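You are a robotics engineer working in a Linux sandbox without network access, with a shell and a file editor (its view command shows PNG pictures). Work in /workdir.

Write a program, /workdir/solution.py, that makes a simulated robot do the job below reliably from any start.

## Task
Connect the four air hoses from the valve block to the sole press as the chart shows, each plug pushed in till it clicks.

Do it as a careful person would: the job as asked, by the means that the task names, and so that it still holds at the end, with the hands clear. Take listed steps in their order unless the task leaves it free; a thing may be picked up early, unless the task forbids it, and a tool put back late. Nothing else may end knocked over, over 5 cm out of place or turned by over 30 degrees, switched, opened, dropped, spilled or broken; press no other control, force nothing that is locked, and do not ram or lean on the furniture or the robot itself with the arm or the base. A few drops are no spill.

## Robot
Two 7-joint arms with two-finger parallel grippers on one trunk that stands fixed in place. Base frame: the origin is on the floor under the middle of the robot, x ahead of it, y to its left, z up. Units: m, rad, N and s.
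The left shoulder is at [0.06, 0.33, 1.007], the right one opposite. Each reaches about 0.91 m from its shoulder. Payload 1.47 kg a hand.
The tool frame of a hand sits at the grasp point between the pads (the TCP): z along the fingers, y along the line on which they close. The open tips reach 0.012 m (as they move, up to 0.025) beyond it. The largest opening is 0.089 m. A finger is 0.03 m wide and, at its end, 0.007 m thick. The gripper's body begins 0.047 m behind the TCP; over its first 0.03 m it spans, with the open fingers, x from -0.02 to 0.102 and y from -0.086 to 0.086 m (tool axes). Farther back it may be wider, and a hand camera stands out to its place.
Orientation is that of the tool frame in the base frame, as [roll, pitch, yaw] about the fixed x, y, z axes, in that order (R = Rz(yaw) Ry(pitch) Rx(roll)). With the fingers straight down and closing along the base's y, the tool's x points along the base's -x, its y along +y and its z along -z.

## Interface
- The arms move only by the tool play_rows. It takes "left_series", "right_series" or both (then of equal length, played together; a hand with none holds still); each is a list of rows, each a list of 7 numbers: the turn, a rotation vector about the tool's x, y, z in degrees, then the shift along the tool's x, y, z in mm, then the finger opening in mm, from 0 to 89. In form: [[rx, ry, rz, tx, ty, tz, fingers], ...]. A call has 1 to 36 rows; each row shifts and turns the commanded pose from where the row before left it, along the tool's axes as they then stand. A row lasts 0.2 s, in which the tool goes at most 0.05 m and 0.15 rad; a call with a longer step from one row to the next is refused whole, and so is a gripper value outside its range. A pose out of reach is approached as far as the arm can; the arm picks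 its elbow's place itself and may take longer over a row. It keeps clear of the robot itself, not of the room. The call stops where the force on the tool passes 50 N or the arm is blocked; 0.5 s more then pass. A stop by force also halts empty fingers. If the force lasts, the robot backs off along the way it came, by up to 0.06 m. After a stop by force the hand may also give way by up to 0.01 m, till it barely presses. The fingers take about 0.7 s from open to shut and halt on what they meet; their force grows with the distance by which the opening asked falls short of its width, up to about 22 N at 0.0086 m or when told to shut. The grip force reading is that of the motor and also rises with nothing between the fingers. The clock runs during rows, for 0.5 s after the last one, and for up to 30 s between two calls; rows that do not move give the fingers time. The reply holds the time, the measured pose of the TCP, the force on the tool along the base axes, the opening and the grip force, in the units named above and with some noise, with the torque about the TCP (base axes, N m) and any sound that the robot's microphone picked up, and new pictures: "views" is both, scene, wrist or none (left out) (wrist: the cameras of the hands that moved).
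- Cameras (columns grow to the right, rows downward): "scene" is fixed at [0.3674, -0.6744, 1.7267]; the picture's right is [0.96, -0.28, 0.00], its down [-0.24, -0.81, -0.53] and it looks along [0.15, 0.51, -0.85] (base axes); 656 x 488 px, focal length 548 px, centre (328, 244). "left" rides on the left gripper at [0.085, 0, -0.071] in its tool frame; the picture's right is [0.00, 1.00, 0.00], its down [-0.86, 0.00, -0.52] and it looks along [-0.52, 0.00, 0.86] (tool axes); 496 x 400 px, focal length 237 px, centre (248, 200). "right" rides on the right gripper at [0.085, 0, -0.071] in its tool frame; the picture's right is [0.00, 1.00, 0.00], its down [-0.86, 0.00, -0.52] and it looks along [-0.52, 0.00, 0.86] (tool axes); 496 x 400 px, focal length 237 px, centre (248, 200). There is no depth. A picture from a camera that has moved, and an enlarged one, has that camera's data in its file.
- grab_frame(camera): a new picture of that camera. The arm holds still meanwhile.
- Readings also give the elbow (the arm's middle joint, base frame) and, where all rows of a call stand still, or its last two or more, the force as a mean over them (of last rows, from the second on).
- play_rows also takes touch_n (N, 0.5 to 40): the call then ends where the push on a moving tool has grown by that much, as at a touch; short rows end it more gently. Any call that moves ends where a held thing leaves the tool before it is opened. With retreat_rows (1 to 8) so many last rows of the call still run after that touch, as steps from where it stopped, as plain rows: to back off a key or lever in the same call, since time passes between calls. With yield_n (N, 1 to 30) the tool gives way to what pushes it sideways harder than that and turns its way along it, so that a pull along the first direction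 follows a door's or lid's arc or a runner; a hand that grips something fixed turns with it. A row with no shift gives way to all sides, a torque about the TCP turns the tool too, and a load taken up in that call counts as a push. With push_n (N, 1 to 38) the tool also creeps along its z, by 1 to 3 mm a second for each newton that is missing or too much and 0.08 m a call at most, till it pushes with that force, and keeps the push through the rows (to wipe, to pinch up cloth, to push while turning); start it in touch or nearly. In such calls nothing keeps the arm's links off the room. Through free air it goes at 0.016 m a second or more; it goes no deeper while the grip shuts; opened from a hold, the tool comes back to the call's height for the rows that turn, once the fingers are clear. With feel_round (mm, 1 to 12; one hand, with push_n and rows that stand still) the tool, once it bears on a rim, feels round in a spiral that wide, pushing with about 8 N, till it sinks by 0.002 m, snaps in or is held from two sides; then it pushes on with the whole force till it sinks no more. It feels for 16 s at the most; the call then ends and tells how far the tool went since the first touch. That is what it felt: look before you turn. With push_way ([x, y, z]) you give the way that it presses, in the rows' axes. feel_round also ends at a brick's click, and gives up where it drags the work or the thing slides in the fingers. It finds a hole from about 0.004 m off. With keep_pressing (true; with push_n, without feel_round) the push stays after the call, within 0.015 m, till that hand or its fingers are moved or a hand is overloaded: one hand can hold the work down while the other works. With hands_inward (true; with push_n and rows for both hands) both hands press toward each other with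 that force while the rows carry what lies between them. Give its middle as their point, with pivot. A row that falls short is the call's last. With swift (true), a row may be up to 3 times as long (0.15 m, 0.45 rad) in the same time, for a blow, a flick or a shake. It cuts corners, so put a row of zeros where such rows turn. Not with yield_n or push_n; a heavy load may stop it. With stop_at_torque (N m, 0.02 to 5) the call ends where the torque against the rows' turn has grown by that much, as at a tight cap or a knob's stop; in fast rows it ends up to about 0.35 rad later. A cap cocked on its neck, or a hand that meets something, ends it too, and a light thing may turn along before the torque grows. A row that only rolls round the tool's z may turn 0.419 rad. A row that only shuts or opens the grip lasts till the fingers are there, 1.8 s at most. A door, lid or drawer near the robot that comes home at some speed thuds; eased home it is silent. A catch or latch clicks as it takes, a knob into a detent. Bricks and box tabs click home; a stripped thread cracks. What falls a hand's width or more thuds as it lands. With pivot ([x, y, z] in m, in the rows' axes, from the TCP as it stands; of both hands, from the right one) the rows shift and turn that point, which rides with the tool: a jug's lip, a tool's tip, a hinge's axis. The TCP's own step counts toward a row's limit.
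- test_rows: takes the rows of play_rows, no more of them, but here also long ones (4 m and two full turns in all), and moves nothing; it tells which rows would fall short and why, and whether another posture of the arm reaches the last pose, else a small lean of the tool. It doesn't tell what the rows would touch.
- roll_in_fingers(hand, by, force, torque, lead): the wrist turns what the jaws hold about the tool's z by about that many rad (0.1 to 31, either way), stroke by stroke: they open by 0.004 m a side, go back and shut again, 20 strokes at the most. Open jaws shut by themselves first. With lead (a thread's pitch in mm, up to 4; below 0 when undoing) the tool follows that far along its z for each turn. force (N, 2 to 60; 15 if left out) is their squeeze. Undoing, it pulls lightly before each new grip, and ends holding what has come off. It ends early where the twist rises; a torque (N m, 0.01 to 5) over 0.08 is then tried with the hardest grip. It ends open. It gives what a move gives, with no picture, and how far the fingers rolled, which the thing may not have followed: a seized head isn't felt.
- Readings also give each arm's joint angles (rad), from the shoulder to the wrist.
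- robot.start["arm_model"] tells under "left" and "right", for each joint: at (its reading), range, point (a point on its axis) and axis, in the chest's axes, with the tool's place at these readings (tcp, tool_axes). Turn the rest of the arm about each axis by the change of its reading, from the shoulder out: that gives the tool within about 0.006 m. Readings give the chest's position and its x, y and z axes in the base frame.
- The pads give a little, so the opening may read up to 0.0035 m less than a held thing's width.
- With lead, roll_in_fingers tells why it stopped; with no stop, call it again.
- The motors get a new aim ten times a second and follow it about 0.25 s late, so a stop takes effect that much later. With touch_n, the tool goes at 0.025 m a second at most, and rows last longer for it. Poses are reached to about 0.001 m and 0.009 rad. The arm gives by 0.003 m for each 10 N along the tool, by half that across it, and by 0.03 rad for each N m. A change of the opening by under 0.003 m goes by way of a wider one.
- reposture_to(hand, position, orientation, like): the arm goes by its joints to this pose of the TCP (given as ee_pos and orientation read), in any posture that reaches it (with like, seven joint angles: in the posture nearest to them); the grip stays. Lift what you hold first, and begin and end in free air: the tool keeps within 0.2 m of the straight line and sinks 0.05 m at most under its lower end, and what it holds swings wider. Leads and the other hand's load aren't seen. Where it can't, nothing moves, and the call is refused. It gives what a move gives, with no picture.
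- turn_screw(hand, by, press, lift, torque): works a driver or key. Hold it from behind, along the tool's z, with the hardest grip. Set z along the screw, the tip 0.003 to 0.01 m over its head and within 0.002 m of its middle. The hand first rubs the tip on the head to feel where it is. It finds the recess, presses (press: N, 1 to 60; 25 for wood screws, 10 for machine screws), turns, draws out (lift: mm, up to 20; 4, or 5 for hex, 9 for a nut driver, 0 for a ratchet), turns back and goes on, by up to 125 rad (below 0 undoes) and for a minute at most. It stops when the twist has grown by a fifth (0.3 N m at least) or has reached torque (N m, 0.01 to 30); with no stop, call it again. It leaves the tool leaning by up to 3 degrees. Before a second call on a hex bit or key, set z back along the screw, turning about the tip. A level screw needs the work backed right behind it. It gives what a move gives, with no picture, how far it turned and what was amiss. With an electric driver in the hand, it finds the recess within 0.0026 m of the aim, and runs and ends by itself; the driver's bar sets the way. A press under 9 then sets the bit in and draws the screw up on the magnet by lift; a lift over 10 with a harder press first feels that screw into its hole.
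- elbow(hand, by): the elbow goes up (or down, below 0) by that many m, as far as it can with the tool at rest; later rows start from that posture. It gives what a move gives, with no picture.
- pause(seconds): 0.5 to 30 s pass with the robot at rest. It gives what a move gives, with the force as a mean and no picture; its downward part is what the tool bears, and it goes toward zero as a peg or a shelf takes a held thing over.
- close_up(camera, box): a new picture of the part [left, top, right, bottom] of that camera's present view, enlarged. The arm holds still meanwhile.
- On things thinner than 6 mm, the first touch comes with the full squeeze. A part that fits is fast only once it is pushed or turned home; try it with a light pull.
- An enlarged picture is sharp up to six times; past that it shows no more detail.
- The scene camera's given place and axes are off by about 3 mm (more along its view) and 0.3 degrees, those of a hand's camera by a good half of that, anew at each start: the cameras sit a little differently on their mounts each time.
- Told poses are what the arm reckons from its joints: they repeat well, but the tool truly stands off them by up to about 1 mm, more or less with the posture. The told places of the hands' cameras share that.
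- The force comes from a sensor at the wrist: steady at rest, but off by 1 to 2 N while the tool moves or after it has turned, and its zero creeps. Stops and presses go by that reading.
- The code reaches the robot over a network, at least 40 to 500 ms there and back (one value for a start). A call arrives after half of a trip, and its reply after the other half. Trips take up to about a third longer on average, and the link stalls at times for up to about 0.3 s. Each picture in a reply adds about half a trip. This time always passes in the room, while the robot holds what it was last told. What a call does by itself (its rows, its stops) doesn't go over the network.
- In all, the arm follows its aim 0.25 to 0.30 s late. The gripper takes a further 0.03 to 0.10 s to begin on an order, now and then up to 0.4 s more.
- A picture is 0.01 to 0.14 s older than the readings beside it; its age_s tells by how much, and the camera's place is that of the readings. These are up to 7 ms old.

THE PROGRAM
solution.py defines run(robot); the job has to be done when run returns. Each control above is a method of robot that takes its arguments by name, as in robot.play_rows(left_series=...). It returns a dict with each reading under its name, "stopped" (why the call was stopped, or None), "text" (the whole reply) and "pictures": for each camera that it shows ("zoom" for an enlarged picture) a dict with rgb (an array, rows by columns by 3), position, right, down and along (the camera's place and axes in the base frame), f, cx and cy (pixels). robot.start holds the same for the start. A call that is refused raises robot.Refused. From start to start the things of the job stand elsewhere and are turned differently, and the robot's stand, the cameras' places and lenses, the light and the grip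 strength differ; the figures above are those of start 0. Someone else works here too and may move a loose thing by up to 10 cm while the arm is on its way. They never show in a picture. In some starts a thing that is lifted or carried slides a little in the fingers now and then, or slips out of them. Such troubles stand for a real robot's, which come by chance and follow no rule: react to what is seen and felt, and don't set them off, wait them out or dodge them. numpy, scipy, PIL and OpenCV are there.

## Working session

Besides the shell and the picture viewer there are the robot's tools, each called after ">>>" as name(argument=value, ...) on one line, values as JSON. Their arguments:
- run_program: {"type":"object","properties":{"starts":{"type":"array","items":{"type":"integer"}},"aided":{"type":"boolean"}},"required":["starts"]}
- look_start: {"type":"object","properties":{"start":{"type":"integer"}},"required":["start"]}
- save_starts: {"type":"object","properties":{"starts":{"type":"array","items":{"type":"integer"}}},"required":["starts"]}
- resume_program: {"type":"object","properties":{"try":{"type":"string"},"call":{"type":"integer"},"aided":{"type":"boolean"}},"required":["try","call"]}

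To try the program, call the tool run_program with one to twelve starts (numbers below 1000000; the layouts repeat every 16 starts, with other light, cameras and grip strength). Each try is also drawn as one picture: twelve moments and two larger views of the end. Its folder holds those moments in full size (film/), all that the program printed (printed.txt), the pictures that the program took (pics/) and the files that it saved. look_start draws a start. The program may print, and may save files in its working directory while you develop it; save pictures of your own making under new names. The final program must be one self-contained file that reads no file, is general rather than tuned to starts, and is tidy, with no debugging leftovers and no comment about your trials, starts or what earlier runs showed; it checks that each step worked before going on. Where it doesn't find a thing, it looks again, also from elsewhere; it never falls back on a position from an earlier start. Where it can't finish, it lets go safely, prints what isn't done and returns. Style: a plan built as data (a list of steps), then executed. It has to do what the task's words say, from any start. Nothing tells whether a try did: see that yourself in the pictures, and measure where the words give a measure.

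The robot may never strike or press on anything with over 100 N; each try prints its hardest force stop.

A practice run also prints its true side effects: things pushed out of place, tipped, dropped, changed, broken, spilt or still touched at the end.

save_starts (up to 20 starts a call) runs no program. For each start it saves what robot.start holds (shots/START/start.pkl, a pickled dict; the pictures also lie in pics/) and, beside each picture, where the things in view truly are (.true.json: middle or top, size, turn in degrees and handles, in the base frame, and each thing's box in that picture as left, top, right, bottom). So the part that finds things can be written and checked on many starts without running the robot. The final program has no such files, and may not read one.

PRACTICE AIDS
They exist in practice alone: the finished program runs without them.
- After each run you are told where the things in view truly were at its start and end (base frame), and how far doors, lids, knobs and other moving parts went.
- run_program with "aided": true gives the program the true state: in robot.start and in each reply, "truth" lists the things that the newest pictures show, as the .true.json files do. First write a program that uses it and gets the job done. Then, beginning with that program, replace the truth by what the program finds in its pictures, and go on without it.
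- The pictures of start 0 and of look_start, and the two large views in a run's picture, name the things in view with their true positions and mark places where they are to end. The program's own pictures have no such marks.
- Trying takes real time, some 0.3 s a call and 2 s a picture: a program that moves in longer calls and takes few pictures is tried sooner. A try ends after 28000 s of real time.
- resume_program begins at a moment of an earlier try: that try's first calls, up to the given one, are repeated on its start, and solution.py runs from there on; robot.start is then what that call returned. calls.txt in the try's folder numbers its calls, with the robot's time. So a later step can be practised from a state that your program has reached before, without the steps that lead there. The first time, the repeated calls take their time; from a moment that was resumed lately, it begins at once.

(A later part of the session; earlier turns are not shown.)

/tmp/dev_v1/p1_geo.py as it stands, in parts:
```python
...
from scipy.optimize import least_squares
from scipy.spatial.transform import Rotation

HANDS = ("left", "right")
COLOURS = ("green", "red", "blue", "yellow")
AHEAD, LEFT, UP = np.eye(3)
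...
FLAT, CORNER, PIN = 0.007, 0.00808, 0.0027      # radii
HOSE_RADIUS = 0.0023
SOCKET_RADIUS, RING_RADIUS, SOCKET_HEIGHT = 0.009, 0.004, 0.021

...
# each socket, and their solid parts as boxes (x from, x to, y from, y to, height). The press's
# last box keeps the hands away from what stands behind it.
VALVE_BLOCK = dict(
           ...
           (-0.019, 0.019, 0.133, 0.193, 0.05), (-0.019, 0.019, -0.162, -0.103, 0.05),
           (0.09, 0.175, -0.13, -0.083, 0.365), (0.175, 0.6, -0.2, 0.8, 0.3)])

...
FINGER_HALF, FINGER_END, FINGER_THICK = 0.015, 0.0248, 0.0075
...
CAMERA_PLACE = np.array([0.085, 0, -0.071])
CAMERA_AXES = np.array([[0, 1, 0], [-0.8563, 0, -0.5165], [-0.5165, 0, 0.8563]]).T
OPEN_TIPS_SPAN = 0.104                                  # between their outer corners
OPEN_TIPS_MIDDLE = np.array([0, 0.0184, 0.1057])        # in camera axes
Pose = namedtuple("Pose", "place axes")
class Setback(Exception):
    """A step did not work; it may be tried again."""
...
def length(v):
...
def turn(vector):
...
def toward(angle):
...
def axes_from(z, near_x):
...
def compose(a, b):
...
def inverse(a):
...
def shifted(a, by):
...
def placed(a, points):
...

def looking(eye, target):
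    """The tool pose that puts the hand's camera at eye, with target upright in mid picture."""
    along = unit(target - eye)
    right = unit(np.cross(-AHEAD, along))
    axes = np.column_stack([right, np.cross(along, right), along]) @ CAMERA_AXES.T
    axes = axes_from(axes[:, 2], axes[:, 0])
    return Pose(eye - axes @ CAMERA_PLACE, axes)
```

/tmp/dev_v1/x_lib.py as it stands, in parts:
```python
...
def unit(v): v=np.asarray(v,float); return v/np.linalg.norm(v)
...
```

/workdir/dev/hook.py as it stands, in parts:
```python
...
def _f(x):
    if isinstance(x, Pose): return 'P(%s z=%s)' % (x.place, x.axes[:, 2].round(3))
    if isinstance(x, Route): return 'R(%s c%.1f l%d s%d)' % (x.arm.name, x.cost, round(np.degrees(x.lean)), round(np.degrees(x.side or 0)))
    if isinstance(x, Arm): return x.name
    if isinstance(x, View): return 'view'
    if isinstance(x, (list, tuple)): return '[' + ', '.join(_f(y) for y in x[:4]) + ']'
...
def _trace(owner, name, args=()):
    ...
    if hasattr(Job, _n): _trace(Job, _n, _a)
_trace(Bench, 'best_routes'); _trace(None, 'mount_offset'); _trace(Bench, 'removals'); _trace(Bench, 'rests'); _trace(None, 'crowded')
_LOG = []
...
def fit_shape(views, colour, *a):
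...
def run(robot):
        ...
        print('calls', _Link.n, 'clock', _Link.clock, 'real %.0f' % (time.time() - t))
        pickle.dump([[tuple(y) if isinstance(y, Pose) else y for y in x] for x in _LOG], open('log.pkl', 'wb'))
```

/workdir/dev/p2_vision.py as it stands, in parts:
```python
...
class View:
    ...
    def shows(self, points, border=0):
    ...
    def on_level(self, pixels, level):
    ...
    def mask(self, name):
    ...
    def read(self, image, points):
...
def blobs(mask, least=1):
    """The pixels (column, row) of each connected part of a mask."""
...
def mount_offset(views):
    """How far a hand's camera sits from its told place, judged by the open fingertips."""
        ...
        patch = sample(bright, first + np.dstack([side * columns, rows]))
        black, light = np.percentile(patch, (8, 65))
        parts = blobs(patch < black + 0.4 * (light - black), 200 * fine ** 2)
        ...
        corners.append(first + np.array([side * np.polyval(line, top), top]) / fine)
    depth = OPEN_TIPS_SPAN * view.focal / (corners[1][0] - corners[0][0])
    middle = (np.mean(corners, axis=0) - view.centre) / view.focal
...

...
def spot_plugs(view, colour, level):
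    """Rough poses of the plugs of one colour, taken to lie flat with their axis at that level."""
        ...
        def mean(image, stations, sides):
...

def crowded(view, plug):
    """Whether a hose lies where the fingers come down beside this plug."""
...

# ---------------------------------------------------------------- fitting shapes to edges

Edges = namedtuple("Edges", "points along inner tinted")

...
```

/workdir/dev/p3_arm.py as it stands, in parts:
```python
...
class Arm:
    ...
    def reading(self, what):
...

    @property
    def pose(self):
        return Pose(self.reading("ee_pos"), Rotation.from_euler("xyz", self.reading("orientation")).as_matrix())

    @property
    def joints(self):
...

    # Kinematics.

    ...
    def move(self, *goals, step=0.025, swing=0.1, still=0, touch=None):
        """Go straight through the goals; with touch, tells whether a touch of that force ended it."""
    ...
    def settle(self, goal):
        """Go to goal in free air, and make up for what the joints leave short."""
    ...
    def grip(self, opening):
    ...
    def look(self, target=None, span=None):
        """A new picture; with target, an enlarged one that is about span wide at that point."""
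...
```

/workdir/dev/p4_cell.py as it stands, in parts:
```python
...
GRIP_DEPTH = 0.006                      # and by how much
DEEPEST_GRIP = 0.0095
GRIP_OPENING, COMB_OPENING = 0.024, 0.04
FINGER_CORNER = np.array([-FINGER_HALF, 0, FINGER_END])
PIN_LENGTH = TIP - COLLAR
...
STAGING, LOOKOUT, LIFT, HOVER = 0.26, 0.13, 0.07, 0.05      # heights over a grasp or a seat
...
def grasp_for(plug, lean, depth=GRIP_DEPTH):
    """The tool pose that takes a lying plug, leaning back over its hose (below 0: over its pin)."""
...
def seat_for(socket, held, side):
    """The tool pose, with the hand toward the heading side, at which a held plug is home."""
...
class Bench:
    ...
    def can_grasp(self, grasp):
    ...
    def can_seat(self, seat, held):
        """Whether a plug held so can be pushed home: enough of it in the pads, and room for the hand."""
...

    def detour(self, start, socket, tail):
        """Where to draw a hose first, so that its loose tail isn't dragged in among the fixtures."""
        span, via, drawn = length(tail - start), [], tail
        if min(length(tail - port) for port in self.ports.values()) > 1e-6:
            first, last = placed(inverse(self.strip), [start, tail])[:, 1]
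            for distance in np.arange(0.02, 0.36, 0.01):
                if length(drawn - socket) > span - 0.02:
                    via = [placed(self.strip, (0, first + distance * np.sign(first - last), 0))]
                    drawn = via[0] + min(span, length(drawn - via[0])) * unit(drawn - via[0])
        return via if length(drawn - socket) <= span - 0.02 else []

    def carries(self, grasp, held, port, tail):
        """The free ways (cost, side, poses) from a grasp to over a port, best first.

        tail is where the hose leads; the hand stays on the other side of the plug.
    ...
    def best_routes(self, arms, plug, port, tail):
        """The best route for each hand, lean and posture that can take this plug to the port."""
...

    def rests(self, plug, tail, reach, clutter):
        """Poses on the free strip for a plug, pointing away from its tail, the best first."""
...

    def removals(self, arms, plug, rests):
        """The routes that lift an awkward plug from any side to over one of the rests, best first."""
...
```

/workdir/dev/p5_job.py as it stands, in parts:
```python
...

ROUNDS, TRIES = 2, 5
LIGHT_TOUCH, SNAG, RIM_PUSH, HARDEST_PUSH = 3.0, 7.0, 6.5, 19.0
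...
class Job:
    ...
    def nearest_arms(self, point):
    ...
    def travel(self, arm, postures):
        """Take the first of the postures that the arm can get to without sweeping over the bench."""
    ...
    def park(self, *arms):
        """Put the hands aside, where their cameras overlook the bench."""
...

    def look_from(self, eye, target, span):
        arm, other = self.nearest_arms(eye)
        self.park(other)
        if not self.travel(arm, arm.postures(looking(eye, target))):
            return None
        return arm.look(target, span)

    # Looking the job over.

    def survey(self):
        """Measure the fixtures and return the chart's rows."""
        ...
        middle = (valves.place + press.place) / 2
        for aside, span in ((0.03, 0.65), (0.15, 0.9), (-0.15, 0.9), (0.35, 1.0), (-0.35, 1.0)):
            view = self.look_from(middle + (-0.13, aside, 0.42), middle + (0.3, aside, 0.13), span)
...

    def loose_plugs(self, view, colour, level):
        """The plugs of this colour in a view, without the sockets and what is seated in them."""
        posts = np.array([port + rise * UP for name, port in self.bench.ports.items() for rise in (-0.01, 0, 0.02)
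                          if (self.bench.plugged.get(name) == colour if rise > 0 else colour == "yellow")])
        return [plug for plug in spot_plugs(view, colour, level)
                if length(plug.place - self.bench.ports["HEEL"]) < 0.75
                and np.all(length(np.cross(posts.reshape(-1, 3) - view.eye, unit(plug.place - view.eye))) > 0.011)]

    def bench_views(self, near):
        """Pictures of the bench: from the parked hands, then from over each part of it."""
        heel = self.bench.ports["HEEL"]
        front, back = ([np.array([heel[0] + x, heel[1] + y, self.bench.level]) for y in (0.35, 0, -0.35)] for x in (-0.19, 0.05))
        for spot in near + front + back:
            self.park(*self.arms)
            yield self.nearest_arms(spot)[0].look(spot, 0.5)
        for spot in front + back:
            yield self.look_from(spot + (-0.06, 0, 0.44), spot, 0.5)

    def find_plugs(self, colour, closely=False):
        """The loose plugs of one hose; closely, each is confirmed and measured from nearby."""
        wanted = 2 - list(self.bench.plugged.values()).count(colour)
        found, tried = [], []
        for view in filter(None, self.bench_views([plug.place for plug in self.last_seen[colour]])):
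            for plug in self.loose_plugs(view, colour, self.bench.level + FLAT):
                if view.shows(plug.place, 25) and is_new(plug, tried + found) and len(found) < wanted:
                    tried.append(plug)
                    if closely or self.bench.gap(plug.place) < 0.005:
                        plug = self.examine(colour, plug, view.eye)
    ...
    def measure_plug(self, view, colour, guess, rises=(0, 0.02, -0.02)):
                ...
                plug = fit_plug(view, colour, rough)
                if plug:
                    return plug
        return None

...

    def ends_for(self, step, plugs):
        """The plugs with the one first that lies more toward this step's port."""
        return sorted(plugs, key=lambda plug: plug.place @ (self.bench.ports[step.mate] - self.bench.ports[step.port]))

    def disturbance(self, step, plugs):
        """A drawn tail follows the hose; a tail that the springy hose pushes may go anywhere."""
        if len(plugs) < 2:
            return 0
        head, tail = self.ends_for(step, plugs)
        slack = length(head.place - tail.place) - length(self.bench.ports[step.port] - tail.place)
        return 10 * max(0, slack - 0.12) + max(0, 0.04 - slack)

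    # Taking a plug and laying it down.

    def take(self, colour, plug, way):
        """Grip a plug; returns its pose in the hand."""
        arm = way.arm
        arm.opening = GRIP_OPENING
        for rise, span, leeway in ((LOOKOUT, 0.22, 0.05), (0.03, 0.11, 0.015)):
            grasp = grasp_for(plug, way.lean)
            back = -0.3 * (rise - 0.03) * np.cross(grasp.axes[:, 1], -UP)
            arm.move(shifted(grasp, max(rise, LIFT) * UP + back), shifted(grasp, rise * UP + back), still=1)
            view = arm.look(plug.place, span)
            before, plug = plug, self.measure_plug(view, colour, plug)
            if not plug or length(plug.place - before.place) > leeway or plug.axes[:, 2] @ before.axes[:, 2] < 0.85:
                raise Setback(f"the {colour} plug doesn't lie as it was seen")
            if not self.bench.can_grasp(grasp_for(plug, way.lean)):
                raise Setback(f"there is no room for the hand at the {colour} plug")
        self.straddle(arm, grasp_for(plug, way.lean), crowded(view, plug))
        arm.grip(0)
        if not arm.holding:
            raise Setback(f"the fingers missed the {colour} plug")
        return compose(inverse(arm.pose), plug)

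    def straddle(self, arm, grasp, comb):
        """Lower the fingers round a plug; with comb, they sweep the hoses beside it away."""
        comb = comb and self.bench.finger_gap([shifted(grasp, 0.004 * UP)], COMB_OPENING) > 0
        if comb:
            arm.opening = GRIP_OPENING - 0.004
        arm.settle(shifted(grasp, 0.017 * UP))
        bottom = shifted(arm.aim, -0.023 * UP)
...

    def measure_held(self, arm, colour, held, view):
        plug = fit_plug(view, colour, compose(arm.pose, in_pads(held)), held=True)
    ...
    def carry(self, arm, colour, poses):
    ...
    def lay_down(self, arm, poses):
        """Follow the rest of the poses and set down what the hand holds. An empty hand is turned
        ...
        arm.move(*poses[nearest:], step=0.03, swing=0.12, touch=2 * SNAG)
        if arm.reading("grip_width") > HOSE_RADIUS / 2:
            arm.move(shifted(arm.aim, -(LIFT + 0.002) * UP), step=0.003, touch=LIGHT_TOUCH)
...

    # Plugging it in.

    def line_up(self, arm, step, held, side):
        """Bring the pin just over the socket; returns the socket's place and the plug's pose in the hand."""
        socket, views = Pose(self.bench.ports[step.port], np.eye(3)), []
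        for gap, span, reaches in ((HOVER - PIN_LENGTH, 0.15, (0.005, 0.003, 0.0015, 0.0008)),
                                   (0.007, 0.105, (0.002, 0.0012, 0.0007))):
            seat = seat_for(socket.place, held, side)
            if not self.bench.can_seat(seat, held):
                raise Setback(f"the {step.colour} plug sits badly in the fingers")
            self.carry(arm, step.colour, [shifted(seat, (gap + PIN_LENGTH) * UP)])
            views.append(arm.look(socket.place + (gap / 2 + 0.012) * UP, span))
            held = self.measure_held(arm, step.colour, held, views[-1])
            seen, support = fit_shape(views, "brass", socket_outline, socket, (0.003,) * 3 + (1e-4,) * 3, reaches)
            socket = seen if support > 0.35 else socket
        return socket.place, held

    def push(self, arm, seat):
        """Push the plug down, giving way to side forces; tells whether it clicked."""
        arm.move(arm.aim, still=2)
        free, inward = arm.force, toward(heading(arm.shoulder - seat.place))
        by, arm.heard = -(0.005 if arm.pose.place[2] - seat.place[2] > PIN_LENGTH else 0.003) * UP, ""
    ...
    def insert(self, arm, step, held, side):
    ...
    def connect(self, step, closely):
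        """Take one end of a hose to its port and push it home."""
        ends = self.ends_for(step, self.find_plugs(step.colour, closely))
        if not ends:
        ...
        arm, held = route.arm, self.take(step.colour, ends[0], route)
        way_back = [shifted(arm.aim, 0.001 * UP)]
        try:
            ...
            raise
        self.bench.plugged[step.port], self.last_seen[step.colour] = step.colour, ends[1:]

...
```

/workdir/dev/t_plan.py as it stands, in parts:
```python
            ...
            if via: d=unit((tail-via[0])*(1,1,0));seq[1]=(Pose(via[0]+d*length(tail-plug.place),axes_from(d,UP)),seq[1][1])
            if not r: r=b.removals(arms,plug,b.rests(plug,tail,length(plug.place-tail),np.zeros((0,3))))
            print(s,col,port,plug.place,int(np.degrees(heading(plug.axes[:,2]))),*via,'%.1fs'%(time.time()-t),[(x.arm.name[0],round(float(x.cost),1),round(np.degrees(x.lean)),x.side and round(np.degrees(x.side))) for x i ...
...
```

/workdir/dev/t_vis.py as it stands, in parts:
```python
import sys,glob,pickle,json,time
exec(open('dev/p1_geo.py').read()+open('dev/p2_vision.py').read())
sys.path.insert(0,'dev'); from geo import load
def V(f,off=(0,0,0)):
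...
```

```bash
cd /workdir; export OMP_NUM_THREADS=1; cat > dev/ed.py <<'E'
def sub(f,a,b,n=1):
    f='/workdir/dev/'+f+'.py';s=open(f).read(); assert s.count(a)>=1,(f,a); open(f,'w').write(s.replace(a,b,n))
def swap(f,a,b,new):
    """replace from the start of a up to (not including) b"""
    f='/workdir/dev/'+f+'.py';s=open(f).read();i=s.index(a);j=s.index(b,i+1) if b else len(s);open(f,'w').write(s[:i]+new+s[j:])
E
python - <<'E'
import sys;sys.path.insert(0,'dev')
from ed import *
sub('p1_geo','0.009, 0.004, 0.021','0.0089, 0.004, 0.021')
sub('p1_geo','(0.175, 0.6, -0.2, 0.8, 0.3)])','(0.175, 0.6, -0.2, 0.2, 0.3),\n           (0.125, 0.6, 0.2, 0.8, 0.3)])')
sub('p1_geo',"# last box keeps","# last two boxes keep")
swap('p1_geo','def looking',None,'''def looking(eye, target, high=0.0):
    """The tool pose that puts the hand's camera at eye, with target so high over mid picture."""
    along = unit(target - eye)
    right = unit(np.cross(-AHEAD, along))
    axes = np.column_stack([right, np.cross(along, right), along]) @ turn(-high * AHEAD) @ CAMERA_AXES.T
    axes = axes_from(axes[:, 2], axes[:, 0])
    return Pose(eye - axes @ CAMERA_PLACE, axes)
''')
swap('p2_vision','        black, light = np.percentile','    depth = OPEN_TIPS_SPAN','''        patch -= np.percentile(patch, 8)
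        behind = cv2.dilate(patch, np.ones((6 * fine + 1,) * 2))
        finger = max(blobs(patch < np.maximum(25, 0.4 * behind)), key=len)
        outer = np.zeros(len(patch))
        np.maximum.at(outer, finger[:, 1], finger[:, 0])
        top = np.argmax(np.bincount(finger[:, 1]) > 6 * fine)
        flank = np.arange(top + 3 * fine, min(top + 17 * fine, len(patch)))
        if top == 0 or len(flank) < 8 * fine:
            return None
        low, corner, high = np.percentile(outer[flank] - FINGER_SLANT * (flank - top), (20, 50, 80))
        if high - low > 0.8 * fine:
            return None
        corners.append(first + np.array([side * corner, top]) / fine)
''')
sub('p1_geo','OPEN_TIPS_SPAN =','FINGER_SLANT = 0.64                                     # of an open finger\'s back in the picture\nOPEN_TIPS_SPAN =')
swap('p2_vision','def crowded','\n\n# ---------------------------------------------------------------- fitting','''def room_beside(view, plug, colours):
    """How far from a plug's axis the nearest hose of these colours lies, where the fingers go."""
    sides = np.arange(-0.03, 0.0305, 0.001)
    grid = [[(HOSE_RADIUS - FLAT, side, station) for side in sides] for station in (-0.002, 0.003, 0.008)]
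    points = placed(Pose(plug.place, axes_from(plug.axes[:, 2], UP)), grid)
    return min([np.abs(sides)[view.read(view.mask(colour), points).mean(0) > 0.3].min(initial=1)
                for colour in colours], default=1)


def trace_hose(views, colour, level):
    """Points in space on a hose: those that have its colour in all the views."""
    masks = []
    for view in views:
        broad = cv2.morphologyEx(view.mask(colour), cv2.MORPH_OPEN, np.ones((25, 25)))
        thin = view.mask(colour) > cv2.dilate(broad, np.ones((15, 15)))
        masks.append(cv2.GaussianBlur(thin.astype(np.float32), (0, 0), 1.5))
    pixels = np.argwhere((masks[0] > 0.5) & (masks[0] > 0.9 * cv2.dilate(masks[0], np.ones((3, 3)))))[:, ::-1]
    if not len(pixels):
        return np.zeros((0, 3))
    pixels = pixels[::1 + len(pixels) // 1500]
    points = np.array([views[0].on_level(pixels, level + rise) for rise in np.arange(-0.03, 0.22, 0.001)])
    agreement = np.prod([view.read(mask, points) * view.shows(points) for view, mask in zip(views[1:], masks[1:])], axis=0)
    plateau = agreement > 0.9 * agreement.max(0)
    lowest, highest = plateau.argmax(0), len(points) - 1 - plateau[::-1].argmax(0)
    sure = (agreement.max(0) > 0.3) & (highest - lowest < 35)
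    return points[(lowest + highest) // 2, np.arange(len(pixels))][sure]


def hose_handles(points, anchor):
    """Poses along a traced hose that point away from the anchor, the farthest along it first."""
    if not len(points):
        return
    apart = length(points[:, None] - points)
    run = dijkstra(np.where(apart < 0.06, apart * (1 + apart / 0.1), 0), indices=length(points - anchor).argmin())
    for station in np.arange(run[np.isfinite(run)].max() - 0.04, 0.1, -0.015):
        middle = np.abs(run - station).argmin()
        near = apart[middle] < 0.015
        spread = points[near] - points[near].mean(0)
        along = unit((run[near] - run[near].mean()) @ spread)
        if np.ptp(spread @ along) > 0.02 and abs(along[2]) < 0.7:
            yield Pose(points[near].mean(0), axes_from(along * (1, 1, 0), UP))
''')
sub('p1_geo','from scipy.spatial','from scipy.sparse.csgraph import dijkstra\nfrom scipy.spatial')
swap('p4_cell','    def detour','    def carries','''    def detour(self, start, socket, tail):
        """Where to draw a hose first, so that its loose tail isn't dragged in among the fixtures."""
        span, via = length(tail - start), []
        dragged = socket + (span - ARCH_LOSS) * unit(tail - socket)
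        if self.gap(tail) > 0 and self.gap(np.r_[dragged[:2], tail[2]]) < 0.07:
            first, last = placed(inverse(self.strip), [start, tail])[:, 1]
            for distance in np.arange(0.02, 0.42, 0.01):
                if length(tail - socket) < span - 0.7 * ARCH_LOSS:
                    return via
                via = [placed(self.strip, (-0.02, first + distance * np.sign(first - last), 0))]
                tail = via[0] + min(span, length(tail - via[0])) * unit(tail - via[0])
        return []

''')
sub('p4_cell','STRIP =','ARCH_LOSS = 0.1                         # of a hose\'s reach, as it rises from an upright plug\nSTRIP =')
sub('p4_cell','GRIP_OPENING, COMB_OPENING = 0.024, 0.04','SHALLOW_GRIP = 0.0035                   # stays above a hose that lies beside the plug\nGRIP_OPENING = 0.024\nFINGER_ROOM = GRIP_OPENING / 2 + FINGER_THICK')
swap('p4_cell','    def rests','    def removals','''    def rests(self, plug, tail, lead, clutter):
        """Poses on the free strip for a plug, about lead away from its tail, the best first."""
        spots = placed(self.strip, list(itertools.product((0.02, 0, -0.02, -0.04), np.arange(-0.5, 0.51, 0.03), (0,))))
        beyond = length(spots - tail) - max(length(plug.place - tail), length(lead))
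        cost = (0.5 * length(spots - plug.place) + np.abs(beyond + 0.02) + 10 * np.maximum(0, beyond) * (self.gap(tail) == 0)
                + 10 * np.maximum(0, 0.045 - length(spots[:, None] - clutter).min(1, initial=1))
                + 2 * np.maximum(0, 0.07 - self.gap(spots)) + 0.3 * ((spots - tail) @ lead < 0))
        return [Pose(spot, axes_from((spot - tail) * (0.4, 1, 0), UP)) for spot in spots[cost.argsort()[:3]]]

''')
sub('p4_cell','if self.gap(tail) > 0 and','if self.is_loose(tail) and')
sub('p4_cell','(self.gap(tail) == 0)','(not self.is_loose(tail))')
sub('p4_cell','    def detour','''    def is_loose(self, tail):
        return all(length(tail - self.ports[name]) > 0.001 for name in self.plugged)

    def detour''')
f='p5_job'
sub(f,'if not self.travel(arm, arm.postures(looking(eye, target))):','if not self.travel(arm, arm.postures(looking(eye, target, 0.2))):')
sub(f,'''    def look_from(self, eye, target, span):
        arm, other = self.nearest_arms(eye)
        self.park(other)
        if not self.travel(arm, arm.postures(looking(eye, target, 0.2))):
            return None
        return arm.look(target, span)
''','''    def look_from(self, eye, target, span):
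        """A picture of target, clear of the fingers, or None if no camera gets to eye."""
        for arm, other in itertools.permutations(self.nearest_arms(target)):
            postures = arm.postures(looking(eye, target, 0.2))
            if postures:
                self.park(other)
                if self.travel(arm, postures):
                    return arm.look(target, span)
        return None
''')
sub(f,'((0.03, 0.65), (0.15, 0.9), (-0.15, 0.9), (0.35, 1.0), (-0.35, 1.0))','((0.07, 0.8), (0.18, 0.7), (-0.05, 0.7), (0.35, 0.9), (-0.25, 0.9))')
sub(f,'''ROUNDS, TRIES = 2, 5''','''Plug = namedtuple("Plug", "place axes room")       # room: up to the nearest other hose

ROUNDS, TRIES = 2, 6''')
swap(f,'    def loose_plugs','    def find_plugs','''    def loose_plugs(self, view, colour, level):
        """The plugs of this colour in a view, without the sockets and what is seated in them."""
        posts = np.array([port + rise * UP for name, port in self.bench.ports.items() for rise in (-0.01, 0, 0.02)
                          if (self.bench.plugged.get(name) == colour if rise > 0 else colour == "yellow")])
        return [self.with_room(view, colour, plug) for plug in spot_plugs(view, colour, level)
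                if length(plug.place - self.bench.ports["HEEL"]) < 0.75
                and np.all(length(np.cross(posts.reshape(-1, 3) - view.eye, unit(plug.place - view.eye))) > 0.011)]

    def loose_ends(self, colour):
        return 2 - list(self.bench.plugged.values()).count(colour)

    def lying_beside(self, colour):
        return [other for other in COLOURS if other != colour and self.loose_ends(other)]

    def with_room(self, view, colour, plug):
        return Plug(plug.place, plug.axes, room_beside(view, plug, self.lying_beside(colour)))

    def bench_views(self, near, closely):
        """Pictures of the bench from the parked hands; closely, from over each part of it too."""
        front, back = ([placed(self.bench.strip, (x, y, 0)) for y in (0, 0.35, -0.35)] for x in (0, 0.24))
        for spot in near + front + back:
            self.park(*self.arms)
            yield self.nearest_arms(spot)[0].look(spot, 0.5)
        for spot in front + back if closely else ():
            yield self.look_from(spot + (-0.1, 0, 0.44), spot, 0.5)

''')
sub(f,'wanted = 2 - list(self.bench.plugged.values()).count(colour)\n        found, tried = [], []','wanted, found, tried = self.loose_ends(colour), [], []')
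sub(f,'for plug in self.last_seen[colour]]))','for plug in self.last_seen[colour]], closely))')
sub(f,'''                if plug:
                    return plug
''','''                if plug:
                    return self.with_room(view, colour, plug)
''')
swap(f,'    def ends_for','    def measure_held','''    def ends_for(self, step, plugs):
        """The plug for this step, if it is among these, and the place of the hose's other end."""
        lead = self.bench.ports[step.port] - self.bench.ports[step.mate]
        if len(plugs) == 2:
            tail, head = sorted(plugs, key=lambda plug: plug.place @ lead)
            return head, tail.place
        if plugs and step.mate not in self.bench.plugged and plugs[0].axes[:, 2] @ lead < 0:
            return None, plugs[0].place
        return plugs[0] if plugs else None, self.bench.ports[step.mate]

    def disturbance(self, step, plugs):
        """A drawn tail follows the hose, but one that the springy hose pushes may leave the bench."""
        if len(plugs) < 2:
            return 0
        head, tail = self.ends_for(step, plugs)
        slack = length(head.place - tail) - ARCH_LOSS - length(self.bench.ports[step.port] - tail)
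        room = np.clip(placed(inverse(self.bench.strip), tail)[0] + 0.1, 0, 0.09)
        return 10 * max(0, slack - room) + max(0, -slack)

    # Taking a plug and laying it down.

    def approach(self, colour, plug, route):
        """Bring the open fingers over a plug, looking at it on the way; returns it as it lies now."""
        arm, room = route.arm, 1
        arm.opening = GRIP_OPENING
        for rise, span, leeway in ((LOOKOUT, 0.22, 0.05), (0.03, 0.11, 0.015)):
            grasp = grasp_for(plug, route.lean)
            back = -0.4 * (rise - 0.03) * np.cross(grasp.axes[:, 1], -UP)
            arm.move(shifted(grasp, max(rise, LIFT) * UP + back), shifted(grasp, rise * UP + back), still=1)
            before, plug = plug, self.measure_plug(arm.look(plug.place, span), colour, plug)
            if not plug or length(plug.place - before.place) > leeway or plug.axes[:, 2] @ before.axes[:, 2] < 0.85:
                raise Setback(f"the {colour} plug doesn't lie as it was seen")
            if not self.bench.can_grasp(grasp_for(plug, route.lean)):
                raise Setback(f"there is no room for the hand at the {colour} plug")
            room = min(room, plug.room)
        return plug._replace(room=room)

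    def pinch(self, arm, grasp, deeper):
        """Lower the fingers to a grasp, or so much deeper as nothing is in their way, and shut them."""
        arm.settle(shifted(grasp, 0.017 * UP))
        touched = arm.move(shifted(arm.aim, -(0.017 + deeper) * UP), step=0.0015, touch=LIGHT_TOUCH)
        arm.move(shifted(arm.aim, (0.001 if touched else deeper / 3) * UP))
        arm.grip(0)
        if arm.empty:
            raise Setback(f"the {arm.name} fingers shut on nothing")

''')
swap(f,'        if arm.reading("grip_width") > HOSE_RADIUS / 2:','    # Plugging it in.','''        if arm.empty:
            arm.move(Pose(arm.aim.place, axes_from(-UP, arm.aim.axes[:, 0])), still=2, touch=SNAG)
        else:
            arm.move(shifted(arm.aim, -(LIFT + 0.002) * UP), step=0.003, touch=LIGHT_TOUCH)

    def set_out(self, routes):
        """The first of the routes to whose beginning its arm gets, or None."""
        return next((route for route in routes if self.travel(route.arm, [route.joints])), None)

    def clutter(self, colour):
        """Points of the other hoses that lie on the bench."""
        view = self.nearest_arms(self.bench.strip.place)[0].look(self.bench.strip.place, 1.0)
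        masks = [view.mask(other) for other in self.lying_beside(colour)]
        return view.on_level(np.argwhere(masks)[:, :0:-1].reshape(-1, 2), self.bench.level)

    def lay_aside(self, step, plug, tail):
        """Move a plug that is hemmed in to the free strip; tells whether a hand could get at it."""
        lead = self.bench.ports[step.port] - self.bench.ports[step.mate]
        rests = self.bench.rests(plug, tail, lead, self.clutter(step.colour))
        route = self.set_out(self.bench.removals(self.arms, plug, rests))
        if route:
            plug = self.approach(step.colour, plug, route)
            depth, deeper = (GRIP_DEPTH, 0.003) if plug.room > FINGER_ROOM else (SHALLOW_GRIP, 0)
            self.pinch(route.arm, grasp_for(plug, route.lean, depth), deeper)
            self.lay_down(route.arm, route.poses)
        return route is not None

    def draw_out(self, step, tail):
        """Take a hose near the end whose plug can't be seen or got at, and draw it to the free strip."""
        lead = self.bench.ports[step.port] - self.bench.ports[step.mate]
        middle = np.r_[self.bench.strip.place[0] + 0.09, tail[1] + 0.5 * lead[1], self.bench.level + 0.03]
        views = [self.look_from(middle + eye, middle, 0.7) for eye in ((-0.2, 0, 0.42), (-0.06, 0.09, 0.45), (-0.06, -0.09, 0.45))]
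        self.park(*self.arms)
        if all(views):
            hoses = {colour: trace_hose(views, colour, self.bench.level) for colour in COLOURS}
            hoses = {colour: points[self.bench.gap(points) > 0.002] for colour, points in hoses.items()}
            own, others = hoses.pop(step.colour), np.concatenate(list(hoses.values()))
            for handle in hose_handles(own, tail):
                over = others[others[:, 2] > handle.place[2] - 0.015]
                if np.all(length((over - handle.place)[:, :2]) > 0.025):
                    route = self.set_out(self.bench.removals(self.arms, handle, self.bench.rests(handle, tail, 0.7 * lead, others)))
                    if route:
                        route.arm.opening = GRIP_OPENING
                        route.arm.move(shifted(grasp_for(handle, route.lean), 0.02 * UP), touch=SNAG)
                        self.pinch(route.arm, grasp_for(handle, route.lean), 0.003)
                        return self.lay_down(route.arm, route.poses)
        raise Setback(f"no hand can get at the loose end of the {step.colour} hose")

''')
sub('p3_arm','    # Kinematics.','''    @property
    def empty(self):
        return self.reading("grip_width") < 0.001

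    # Kinematics.''')
swap(f,'        socket, views = Pose(self','    def push(','''        socket, views = Pose(self.bench.ports[step.port], np.eye(3)), []
        places = [socket.place]
        for gap, span, reaches in ((HOVER - PIN_LENGTH, 0.15, (0.005, 0.003, 0.0015, 0.0008)),
                                   (0.007, 0.105, (0.002, 0.0012, 0.0007))):
            seat = seat_for(socket.place, held, side)
            if not self.bench.can_seat(seat, held):
                raise Setback(f"the {step.colour} plug sits badly in the fingers")
            self.carry(arm, step.colour, [shifted(seat, (gap + PIN_LENGTH) * UP)])
            views.append(arm.look(socket.place + (gap / 2 + 0.012) * UP, span))
            held = self.measure_held(arm, step.colour, held, views[-1])
            seen, support = fit_shape(views, "brass", socket_outline, socket, (0.003,) * 3 + (1e-4,) * 3, reaches)
            socket = seen if support > 0.35 else socket
            places.append(socket.place)
        # The camera is least sure along its view, so there the three measures vote.
        return socket.place + np.median((places - socket.place) @ toward(side)) * toward(side), held

''')
swap(f,'        ends = self.ends_for(step, self.find_plugs','        way_back = [shifted','''        plugs = self.find_plugs(step.colour, closely)
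        plug, tail = self.ends_for(step, plugs)
        free = plug and plug.room > FINGER_ROOM + 0.002 * closely
        route = free and self.set_out(self.bench.best_routes(self.arms, plug, step.port, tail))
        if not route:
            if closely and not (plug and self.lay_aside(step, plug, tail)):
                self.draw_out(step, tail)
            return
        arm, others, plug = route.arm, [other for other in plugs if other is not plug], self.approach(step.colour, plug, route)
        if plug.room < FINGER_ROOM - 0.002:
            raise Setback(f"another hose lies against the {step.colour} plug")
        self.pinch(arm, grasp_for(plug, route.lean), 0.006)
        held = compose(inverse(arm.pose), plug)
''')
sub(f,'step.colour, ends[1:]','step.colour, others')
sub('hook',"; _trace(None, 'crowded')","")
sub('hook',"take=()","draw_out=()")
sub('hook',"    if isinstance(x, Pose): return 'P(%s z=%s)' % (x.place, x.axes[:, 2].round(3))","    if isinstance(x, Plug): return 'P(%s z=%s room %.3f)' % (x.place, x.axes[:, 2].round(3), x.room)\n    if isinstance(x, Pose): return 'P(%s z=%s)' % (x.place, x.axes[:, 2].round(3))")
sub('hook',"tuple(y) if isinstance(y, Pose) else y","tuple(y)[:2] if isinstance(y, (Pose, Plug)) else y")
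sub('t_plan',"length(plug.place-tail),np.zeros","plug.place-tail,np.zeros")
E
python dev/t_plan.py 0 1 3 7 12 | cut -c1-120
python - <<'E'
import sys; sys.path.insert(0,'dev')
from t_vis import *
np.set_printoptions(precision=1,suppress=True,linewidth=200)
for run in sorted(glob.glob('runs/015*')):
    for h in HANDS:
        o=[mount_offset([V(f)]) for f in sorted(glob.glob(run+'/pics/*_%s.png'%h))];print(run,h,*[x if x is None else x*1000 for x in o])
E
```

```text
0 yellow 4 [ 0.51 -0.07  0.75] 92 [0.5  0.19 0.75] 0.4s [('r', 1.7, 45, 160)]
0 yellow OUTER [ 0.52 -0.22  0.75] -86 0.7s [('r', 1.0, 45, 240)]
0 blue 3 [0.53 0.29 0.75] 79 0.5s [('l', 1.1, 45, 120), ('l', 5.3, 45, 180)]
0 blue TOE [ 0.46 -0.29  0.75] -97 0.5s [('r', 1.0, 45, 210)]
0 red 2 [0.57 0.3  0.75] 90 0.3s [('l', 1.1, 45, 120)]
0 red HEEL [ 0.56 -0.09  0.75] -90 0.6s [('r', 3.4, 45, 210), ('r', 4.5, 45, 270)]
0 green 1 [0.47 0.36 0.75] 82 0.5s [('l', 1.1, 45, 140), ('l', 3.1, 45, 160)]
0 green INNER [ 0.55 -0.15  0.75] -95 0.4s [('r', 3.3, 45, 200)]
1 yellow OUTER [ 0.51 -0.41  0.75] -90 0.5s [('r', 1.1, 45, 230), ('r', 5.4, 45, 260)]
1 yellow 4 [ 0.51 -0.    0.75] 90 0.4s [('r', 1.5, 45, 160)]
1 blue TOE [ 0.45 -0.48  0.75] -93 0.4s [('r', 1.3, 45, 220), ('r', 3.9, 45, 200)]
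1 blue 3 [0.49 0.11 0.75] 87 0.4s [('l', 0.9, 45, 160), ('r', 1.7, 45, 170)]
1 red 2 [0.55 0.22 0.75] 90 [0.5  0.24 0.75] 0.4s [('l', 1.1, 45, 130)]
1 red HEEL [ 0.55 -0.14  0.75] -82 0.5s [('r', 3.3, 45, 210)]
1 green INNER [ 0.45 -0.35  0.75] -90 0.3s [('r', 4.3, 45, 200)]
1 green 1 [0.45 0.17 0.75] 90 0.5s [('l', 1.0, 45, 130), ('r', 2.9, 45, 190)]
3 yellow OUTER [ 0.57 -0.18  0.75] -92 0.5s [('r', 1.1, 45, 250), ('l', 1.4, 45, 200)]
3 yellow 4 [0.58 0.23 0.75] 87 0.5s [('l', 1.0, 45, 120)]
3 blue 3 [0.51 0.41 0.75] 79 0.3s [('l', 1.2, 45, 140), ('l', 2.5, 45, 140)]
3 blue TOE [ 0.46 -0.18  0.75] -95 0.6s [('r', 1.0, 45, 230)]
3 red 2 [0.57 0.49 0.75] 90 0.4s [('l', 1.1, 45, 140), ('l', 5.8, 45, 160)]
3 red HEEL [0.57 0.1  0.75] -87 0.4s [('l', 3.2, 45, 210)]
3 green 1 [0.46 0.51 0.75] 90 0.3s [('l', 1.4, 45, 120), ('l', 3.2, 45, 130)]
3 green INNER [0.41 0.11 0.75] -97 0.3s [('l', 4.6, 45, 190), ('l', 12.7, 45, 160)]
7 yellow 4 [ 0.35 -0.14  0.75] 140 [0.45 0.23 0.75] 0.3s [('r', 1.0, 45, 160)]
7 yellow OUTER [ 0.49 -0.15  0.75] -83 0.7s [('r', 1.1, 45, 240), ('l', 1.7, 45, 190)]
7 blue TOE [ 0.43 -0.36  0.75] -91 0.4s [('r', 1.1, 45, 220)]
7 blue 3 [0.45 0.23 0.75] 90 0.5s [('l', 1.0, 45, 130), ('r', 2.7, 45, 180)]
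7 red HEEL [ 0.45 -0.09  0.75] -99 0.4s [('r', 3.5, 45, 270), ('l', 3.6, 45, 220)]
7 red 2 [0.52 0.29 0.75] 82 0.3s [('l', 1.1, 45, 130)]
7 green 1 [0.54 0.37 0.75] 87 0.4s [('l', 1.0, 45, 130), ('l', 6.0, 45, 130)]
7 green INNER [ 0.39 -0.12  0.75] -108 0.3s [('r', 3.6, 45, 200), ('l', 7.1, 45, 170)]
12 yellow OUTER [ 0.48 -0.32  0.75] -90 0.4s [('r', 1.1, 45, 240), ('l', 2.6, 45, 210)]
12 yellow 4 [0.47 0.08 0.75] 90 0.5s [('l', 1.0, 45, 120), ('r', 1.9, 45, 170)]
12 blue TOE [ 0.41 -0.34  0.75] -92 0.5s [('r', 1.1, 45, 220)]
12 blue 3 [0.44 0.24 0.75] 87 0.4s [('l', 1.1, 45, 130)]
12 red 2 [0.58 0.5  0.75] 79 0.4s [('l', 1.2, 45, 140), ('l', 6.6, 45, 110)]
12 red HEEL [0.52 0.11 0.75] -99 0.4s [('l', 3.0, 45, 210)]
12 green INNER [ 0.36 -0.24  0.75] -102 0.4s [('r', 4.4, 45, 200)]
12 green 1 [0.47 0.27 0.75] 90 0.4s [('l', 1.0, 45, 140)]
runs/015_start0 left None None [-0.3 -0.3  4.7] None
runs/015_start0 right [ 1.  -0.8 -1.7] [ 1.  -0.9 -1.7] [ 1.  -0.9 -1.7] None None
runs/015_start1 left None [0.1 0.5 2.1] None
runs/015_start1 right [-0.5  0.1 -2.3] [-0.6  0.1 -2.3] None None
runs/015_start2 left [-0.4  0.3 -1.2] None None [-0.4  0.2 -1.1] None None
runs/015_start2 right None None [-0.6  0.5  2.1] None
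runs/015_start3 left None [ 0.5  1.1 -0.9] None
runs/015_start3 right None [-1.  -0.8 -5.9] None
runs/015_start4 left None None [-0.7 -0.2  0.9] None
runs/015_start4 right None None [-0.7  1.4 -2. ] None None None None None None None None None None None None None None None None None
runs/015_start5 left None [ 0.6 -1.1 -0. ] None
runs/015_start5 right [ 1.5  2.3 -1.6] [ 1.4  2.4 -1.8] None None
```

```bash
cd /workdir && ls dev runs && wc -l dev/p*.py && cat dev/build.sh && cat dev/p1_geo.py
```

```text
dev:
brief.sh
build.sh
e1.py
e2.py
ed.py
geo.py
hook.py
layouts.py
mont.py
p1_geo.py
p2_vision.py
p3_arm.py
p4_cell.py
p5_job.py
s0.py
show.py
t_fing.py
t_fit.py
t_plan.py
t_two.py
t_vis.py
x1.py
x2.py
x3.py
x_lib.py

runs:
002_start0
003_start0
004_start0
005_start0
006_start0
007_start0
008_start0
009_start0
010_start0
012_start0
013_start0
014_start0
015_start0
015_start1
015_start2
015_start3
015_start4
015_start5
  137 dev/p1_geo.py
  459 dev/p2_vision.py
  171 dev/p3_arm.py
  231 dev/p4_cell.py
  432 dev/p5_job.py
 1430 total
#!/bin/bash
cd /workdir
cat dev/p1_geo.py > solution.py; echo >> solution.py; cat dev/p2_vision.py >> solution.py; echo >> solution.py; cat dev/p3_arm.py dev/p4_cell.py dev/p5_job.py >> solution.py
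for x in "$@"; do cat dev/$x.py >> solution.py; done
python -c "import ast;ast.parse(open('solution.py').read())"; wc -l solution.py
"""Connect the four air hoses between the valve block and the sole press as the chart shows.

The plugs lie flat and the sockets point up. A hand therefore takes a plug leaning back over the
hose, swings it upright, lines the pin up with the socket by its own camera and pushes until the
latch is heard. Lengths are in metres, angles in radians and forces in newtons.
"""
import itertools
from collections import namedtuple

import cv2
import numpy as np
from scipy.optimize import least_squares
from scipy.sparse.csgraph import dijkstra
from scipy.spatial.transform import Rotation

HANDS = ("left", "right")
COLOURS = ("green", "red", "blue", "yellow")
AHEAD, LEFT, UP = np.eye(3)
BENCH_GUESS = 0.74          # a standard bench; its real height is measured

# A plug, along its own z from the middle of the coloured hexagon toward the pin.
BODY, COLLAR, TIP, BOOT = 0.0115, 0.0185, 0.0285, -0.0195
FLAT, CORNER, PIN = 0.007, 0.00808, 0.0027      # radii
HOSE_RADIUS = 0.0023
SOCKET_RADIUS, RING_RADIUS, SOCKET_HEIGHT = 0.0089, 0.004, 0.021

# The two fixtures in their own axes (x away from the worker, z up from the bench): the top of
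# each socket, and their solid parts as boxes (x from, x to, y from, y to, height). The press's
# last two boxes keep the hands away from what stands behind it.
VALVE_BLOCK = dict(
    name="valve block",
    ports={"1": (0, 0.075, 0.056), "2": (0, 0.025, 0.056),
           "3": (0, -0.025, 0.056), "4": (0, -0.075, 0.056)},
    boxes=[(-0.037, 0.019, -0.105, 0.105, 0.036), (0.019, 0.054, -0.09, 0.09, 0.033),
           (-0.02, 0.002, -0.125, 0.125, 0.006)])
SOLE_PRESS = dict(
    name="sole press",
    ports={"INNER": (0.09, 0, 0.072), "OUTER": (-0.09, 0, 0.072),
           "HEEL": (0, 0.173, 0.072), "TOE": (0.004, -0.143, 0.072)},
    boxes=[(-0.117, 0.134, -0.171, 0.2, 0.012), (-0.055, 0.055, -0.103, 0.133, 0.028),
           (0.05, 0.11, -0.019, 0.019, 0.05), (-0.11, -0.05, -0.019, 0.019, 0.05),
           (-0.019, 0.019, 0.133, 0.193, 0.05), (-0.019, 0.019, -0.162, -0.103, 0.05),
           (0.09, 0.175, -0.13, -0.083, 0.365), (0.175, 0.6, -0.2, 0.2, 0.3),
           (0.125, 0.6, 0.2, 0.8, 0.3)])

# The hand in tool axes.
FINGER_HALF, FINGER_END, FINGER_THICK = 0.015, 0.0248, 0.0075
WIDE_OPEN = 0.089
CAMERA_PLACE = np.array([0.085, 0, -0.071])
CAMERA_AXES = np.array([[0, 1, 0], [-0.8563, 0, -0.5165], [-0.5165, 0, 0.8563]]).T
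FINGER_SLANT = 0.64                                     # of an open finger's back in the picture
OPEN_TIPS_SPAN = 0.104                                  # between their outer corners
OPEN_TIPS_MIDDLE = np.array([0, 0.0184, 0.1057])        # in camera axes

Pose = namedtuple("Pose", "place axes")


class Setback(Exception):
    """A step did not work; it may be tried again."""


# ---------------------------------------------------------------- geometry

def length(v):
    return np.linalg.norm(v, axis=-1)


def unit(v):
    v = np.asarray(v, float)
    return v / np.maximum(length(v), 1e-12)[..., None]


def turn(vector):
    return cv2.Rodrigues(np.asarray(vector, float))[0]


def turn_vector(matrix):
    return cv2.Rodrigues(np.ascontiguousarray(matrix))[0][:, 0]


def heading(v):
    return np.arctan2(v[1], v[0])


def toward(angle):
    return np.array([np.cos(angle), np.sin(angle), 0.0])


def wrap(angle):
    return (angle + np.pi) % (2 * np.pi) - np.pi


def axes_from(z, near_x):
    z = unit(z)
    x = unit(near_x - z * (near_x @ z))
    return np.column_stack([x, np.cross(z, x), z])


def compose(a, b):
    return Pose(a.place + a.axes @ b.place, a.axes @ b.axes)


def inverse(a):
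    return Pose(-a.axes.T @ a.place, a.axes.T)


def shifted(a, by):
    return Pose(a.place + by, a.axes)


def placed(a, points):
    return a.place + np.asarray(points, float) @ a.axes.T


def between(a, b, part):
    return Pose(a.place + part * (b.place - a.place),
                a.axes @ turn(part * turn_vector(a.axes.T @ b.axes)))


def subdivide(start, goals, step=0.025, swing=0.1):
    """The poses from start through all goals, in steps no longer than step and swing."""
    poses = []
    for goal in goals:
        count = 1 + int(max(length(goal.place - start.place) / step,
                            length(turn_vector(start.axes.T @ goal.axes)) / swing))
        poses += [between(start, goal, (i + 1) / count) for i in range(count)]
        start = goal
    return poses


def looking(eye, target, high=0.0):
    """The tool pose that puts the hand's camera at eye, with target so high over mid picture."""
    along = unit(target - eye)
    right = unit(np.cross(-AHEAD, along))
    axes = np.column_stack([right, np.cross(along, right), along]) @ turn(-high * AHEAD) @ CAMERA_AXES.T
    axes = axes_from(axes[:, 2], axes[:, 0])
    return Pose(eye - axes @ CAMERA_PLACE, axes)
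```

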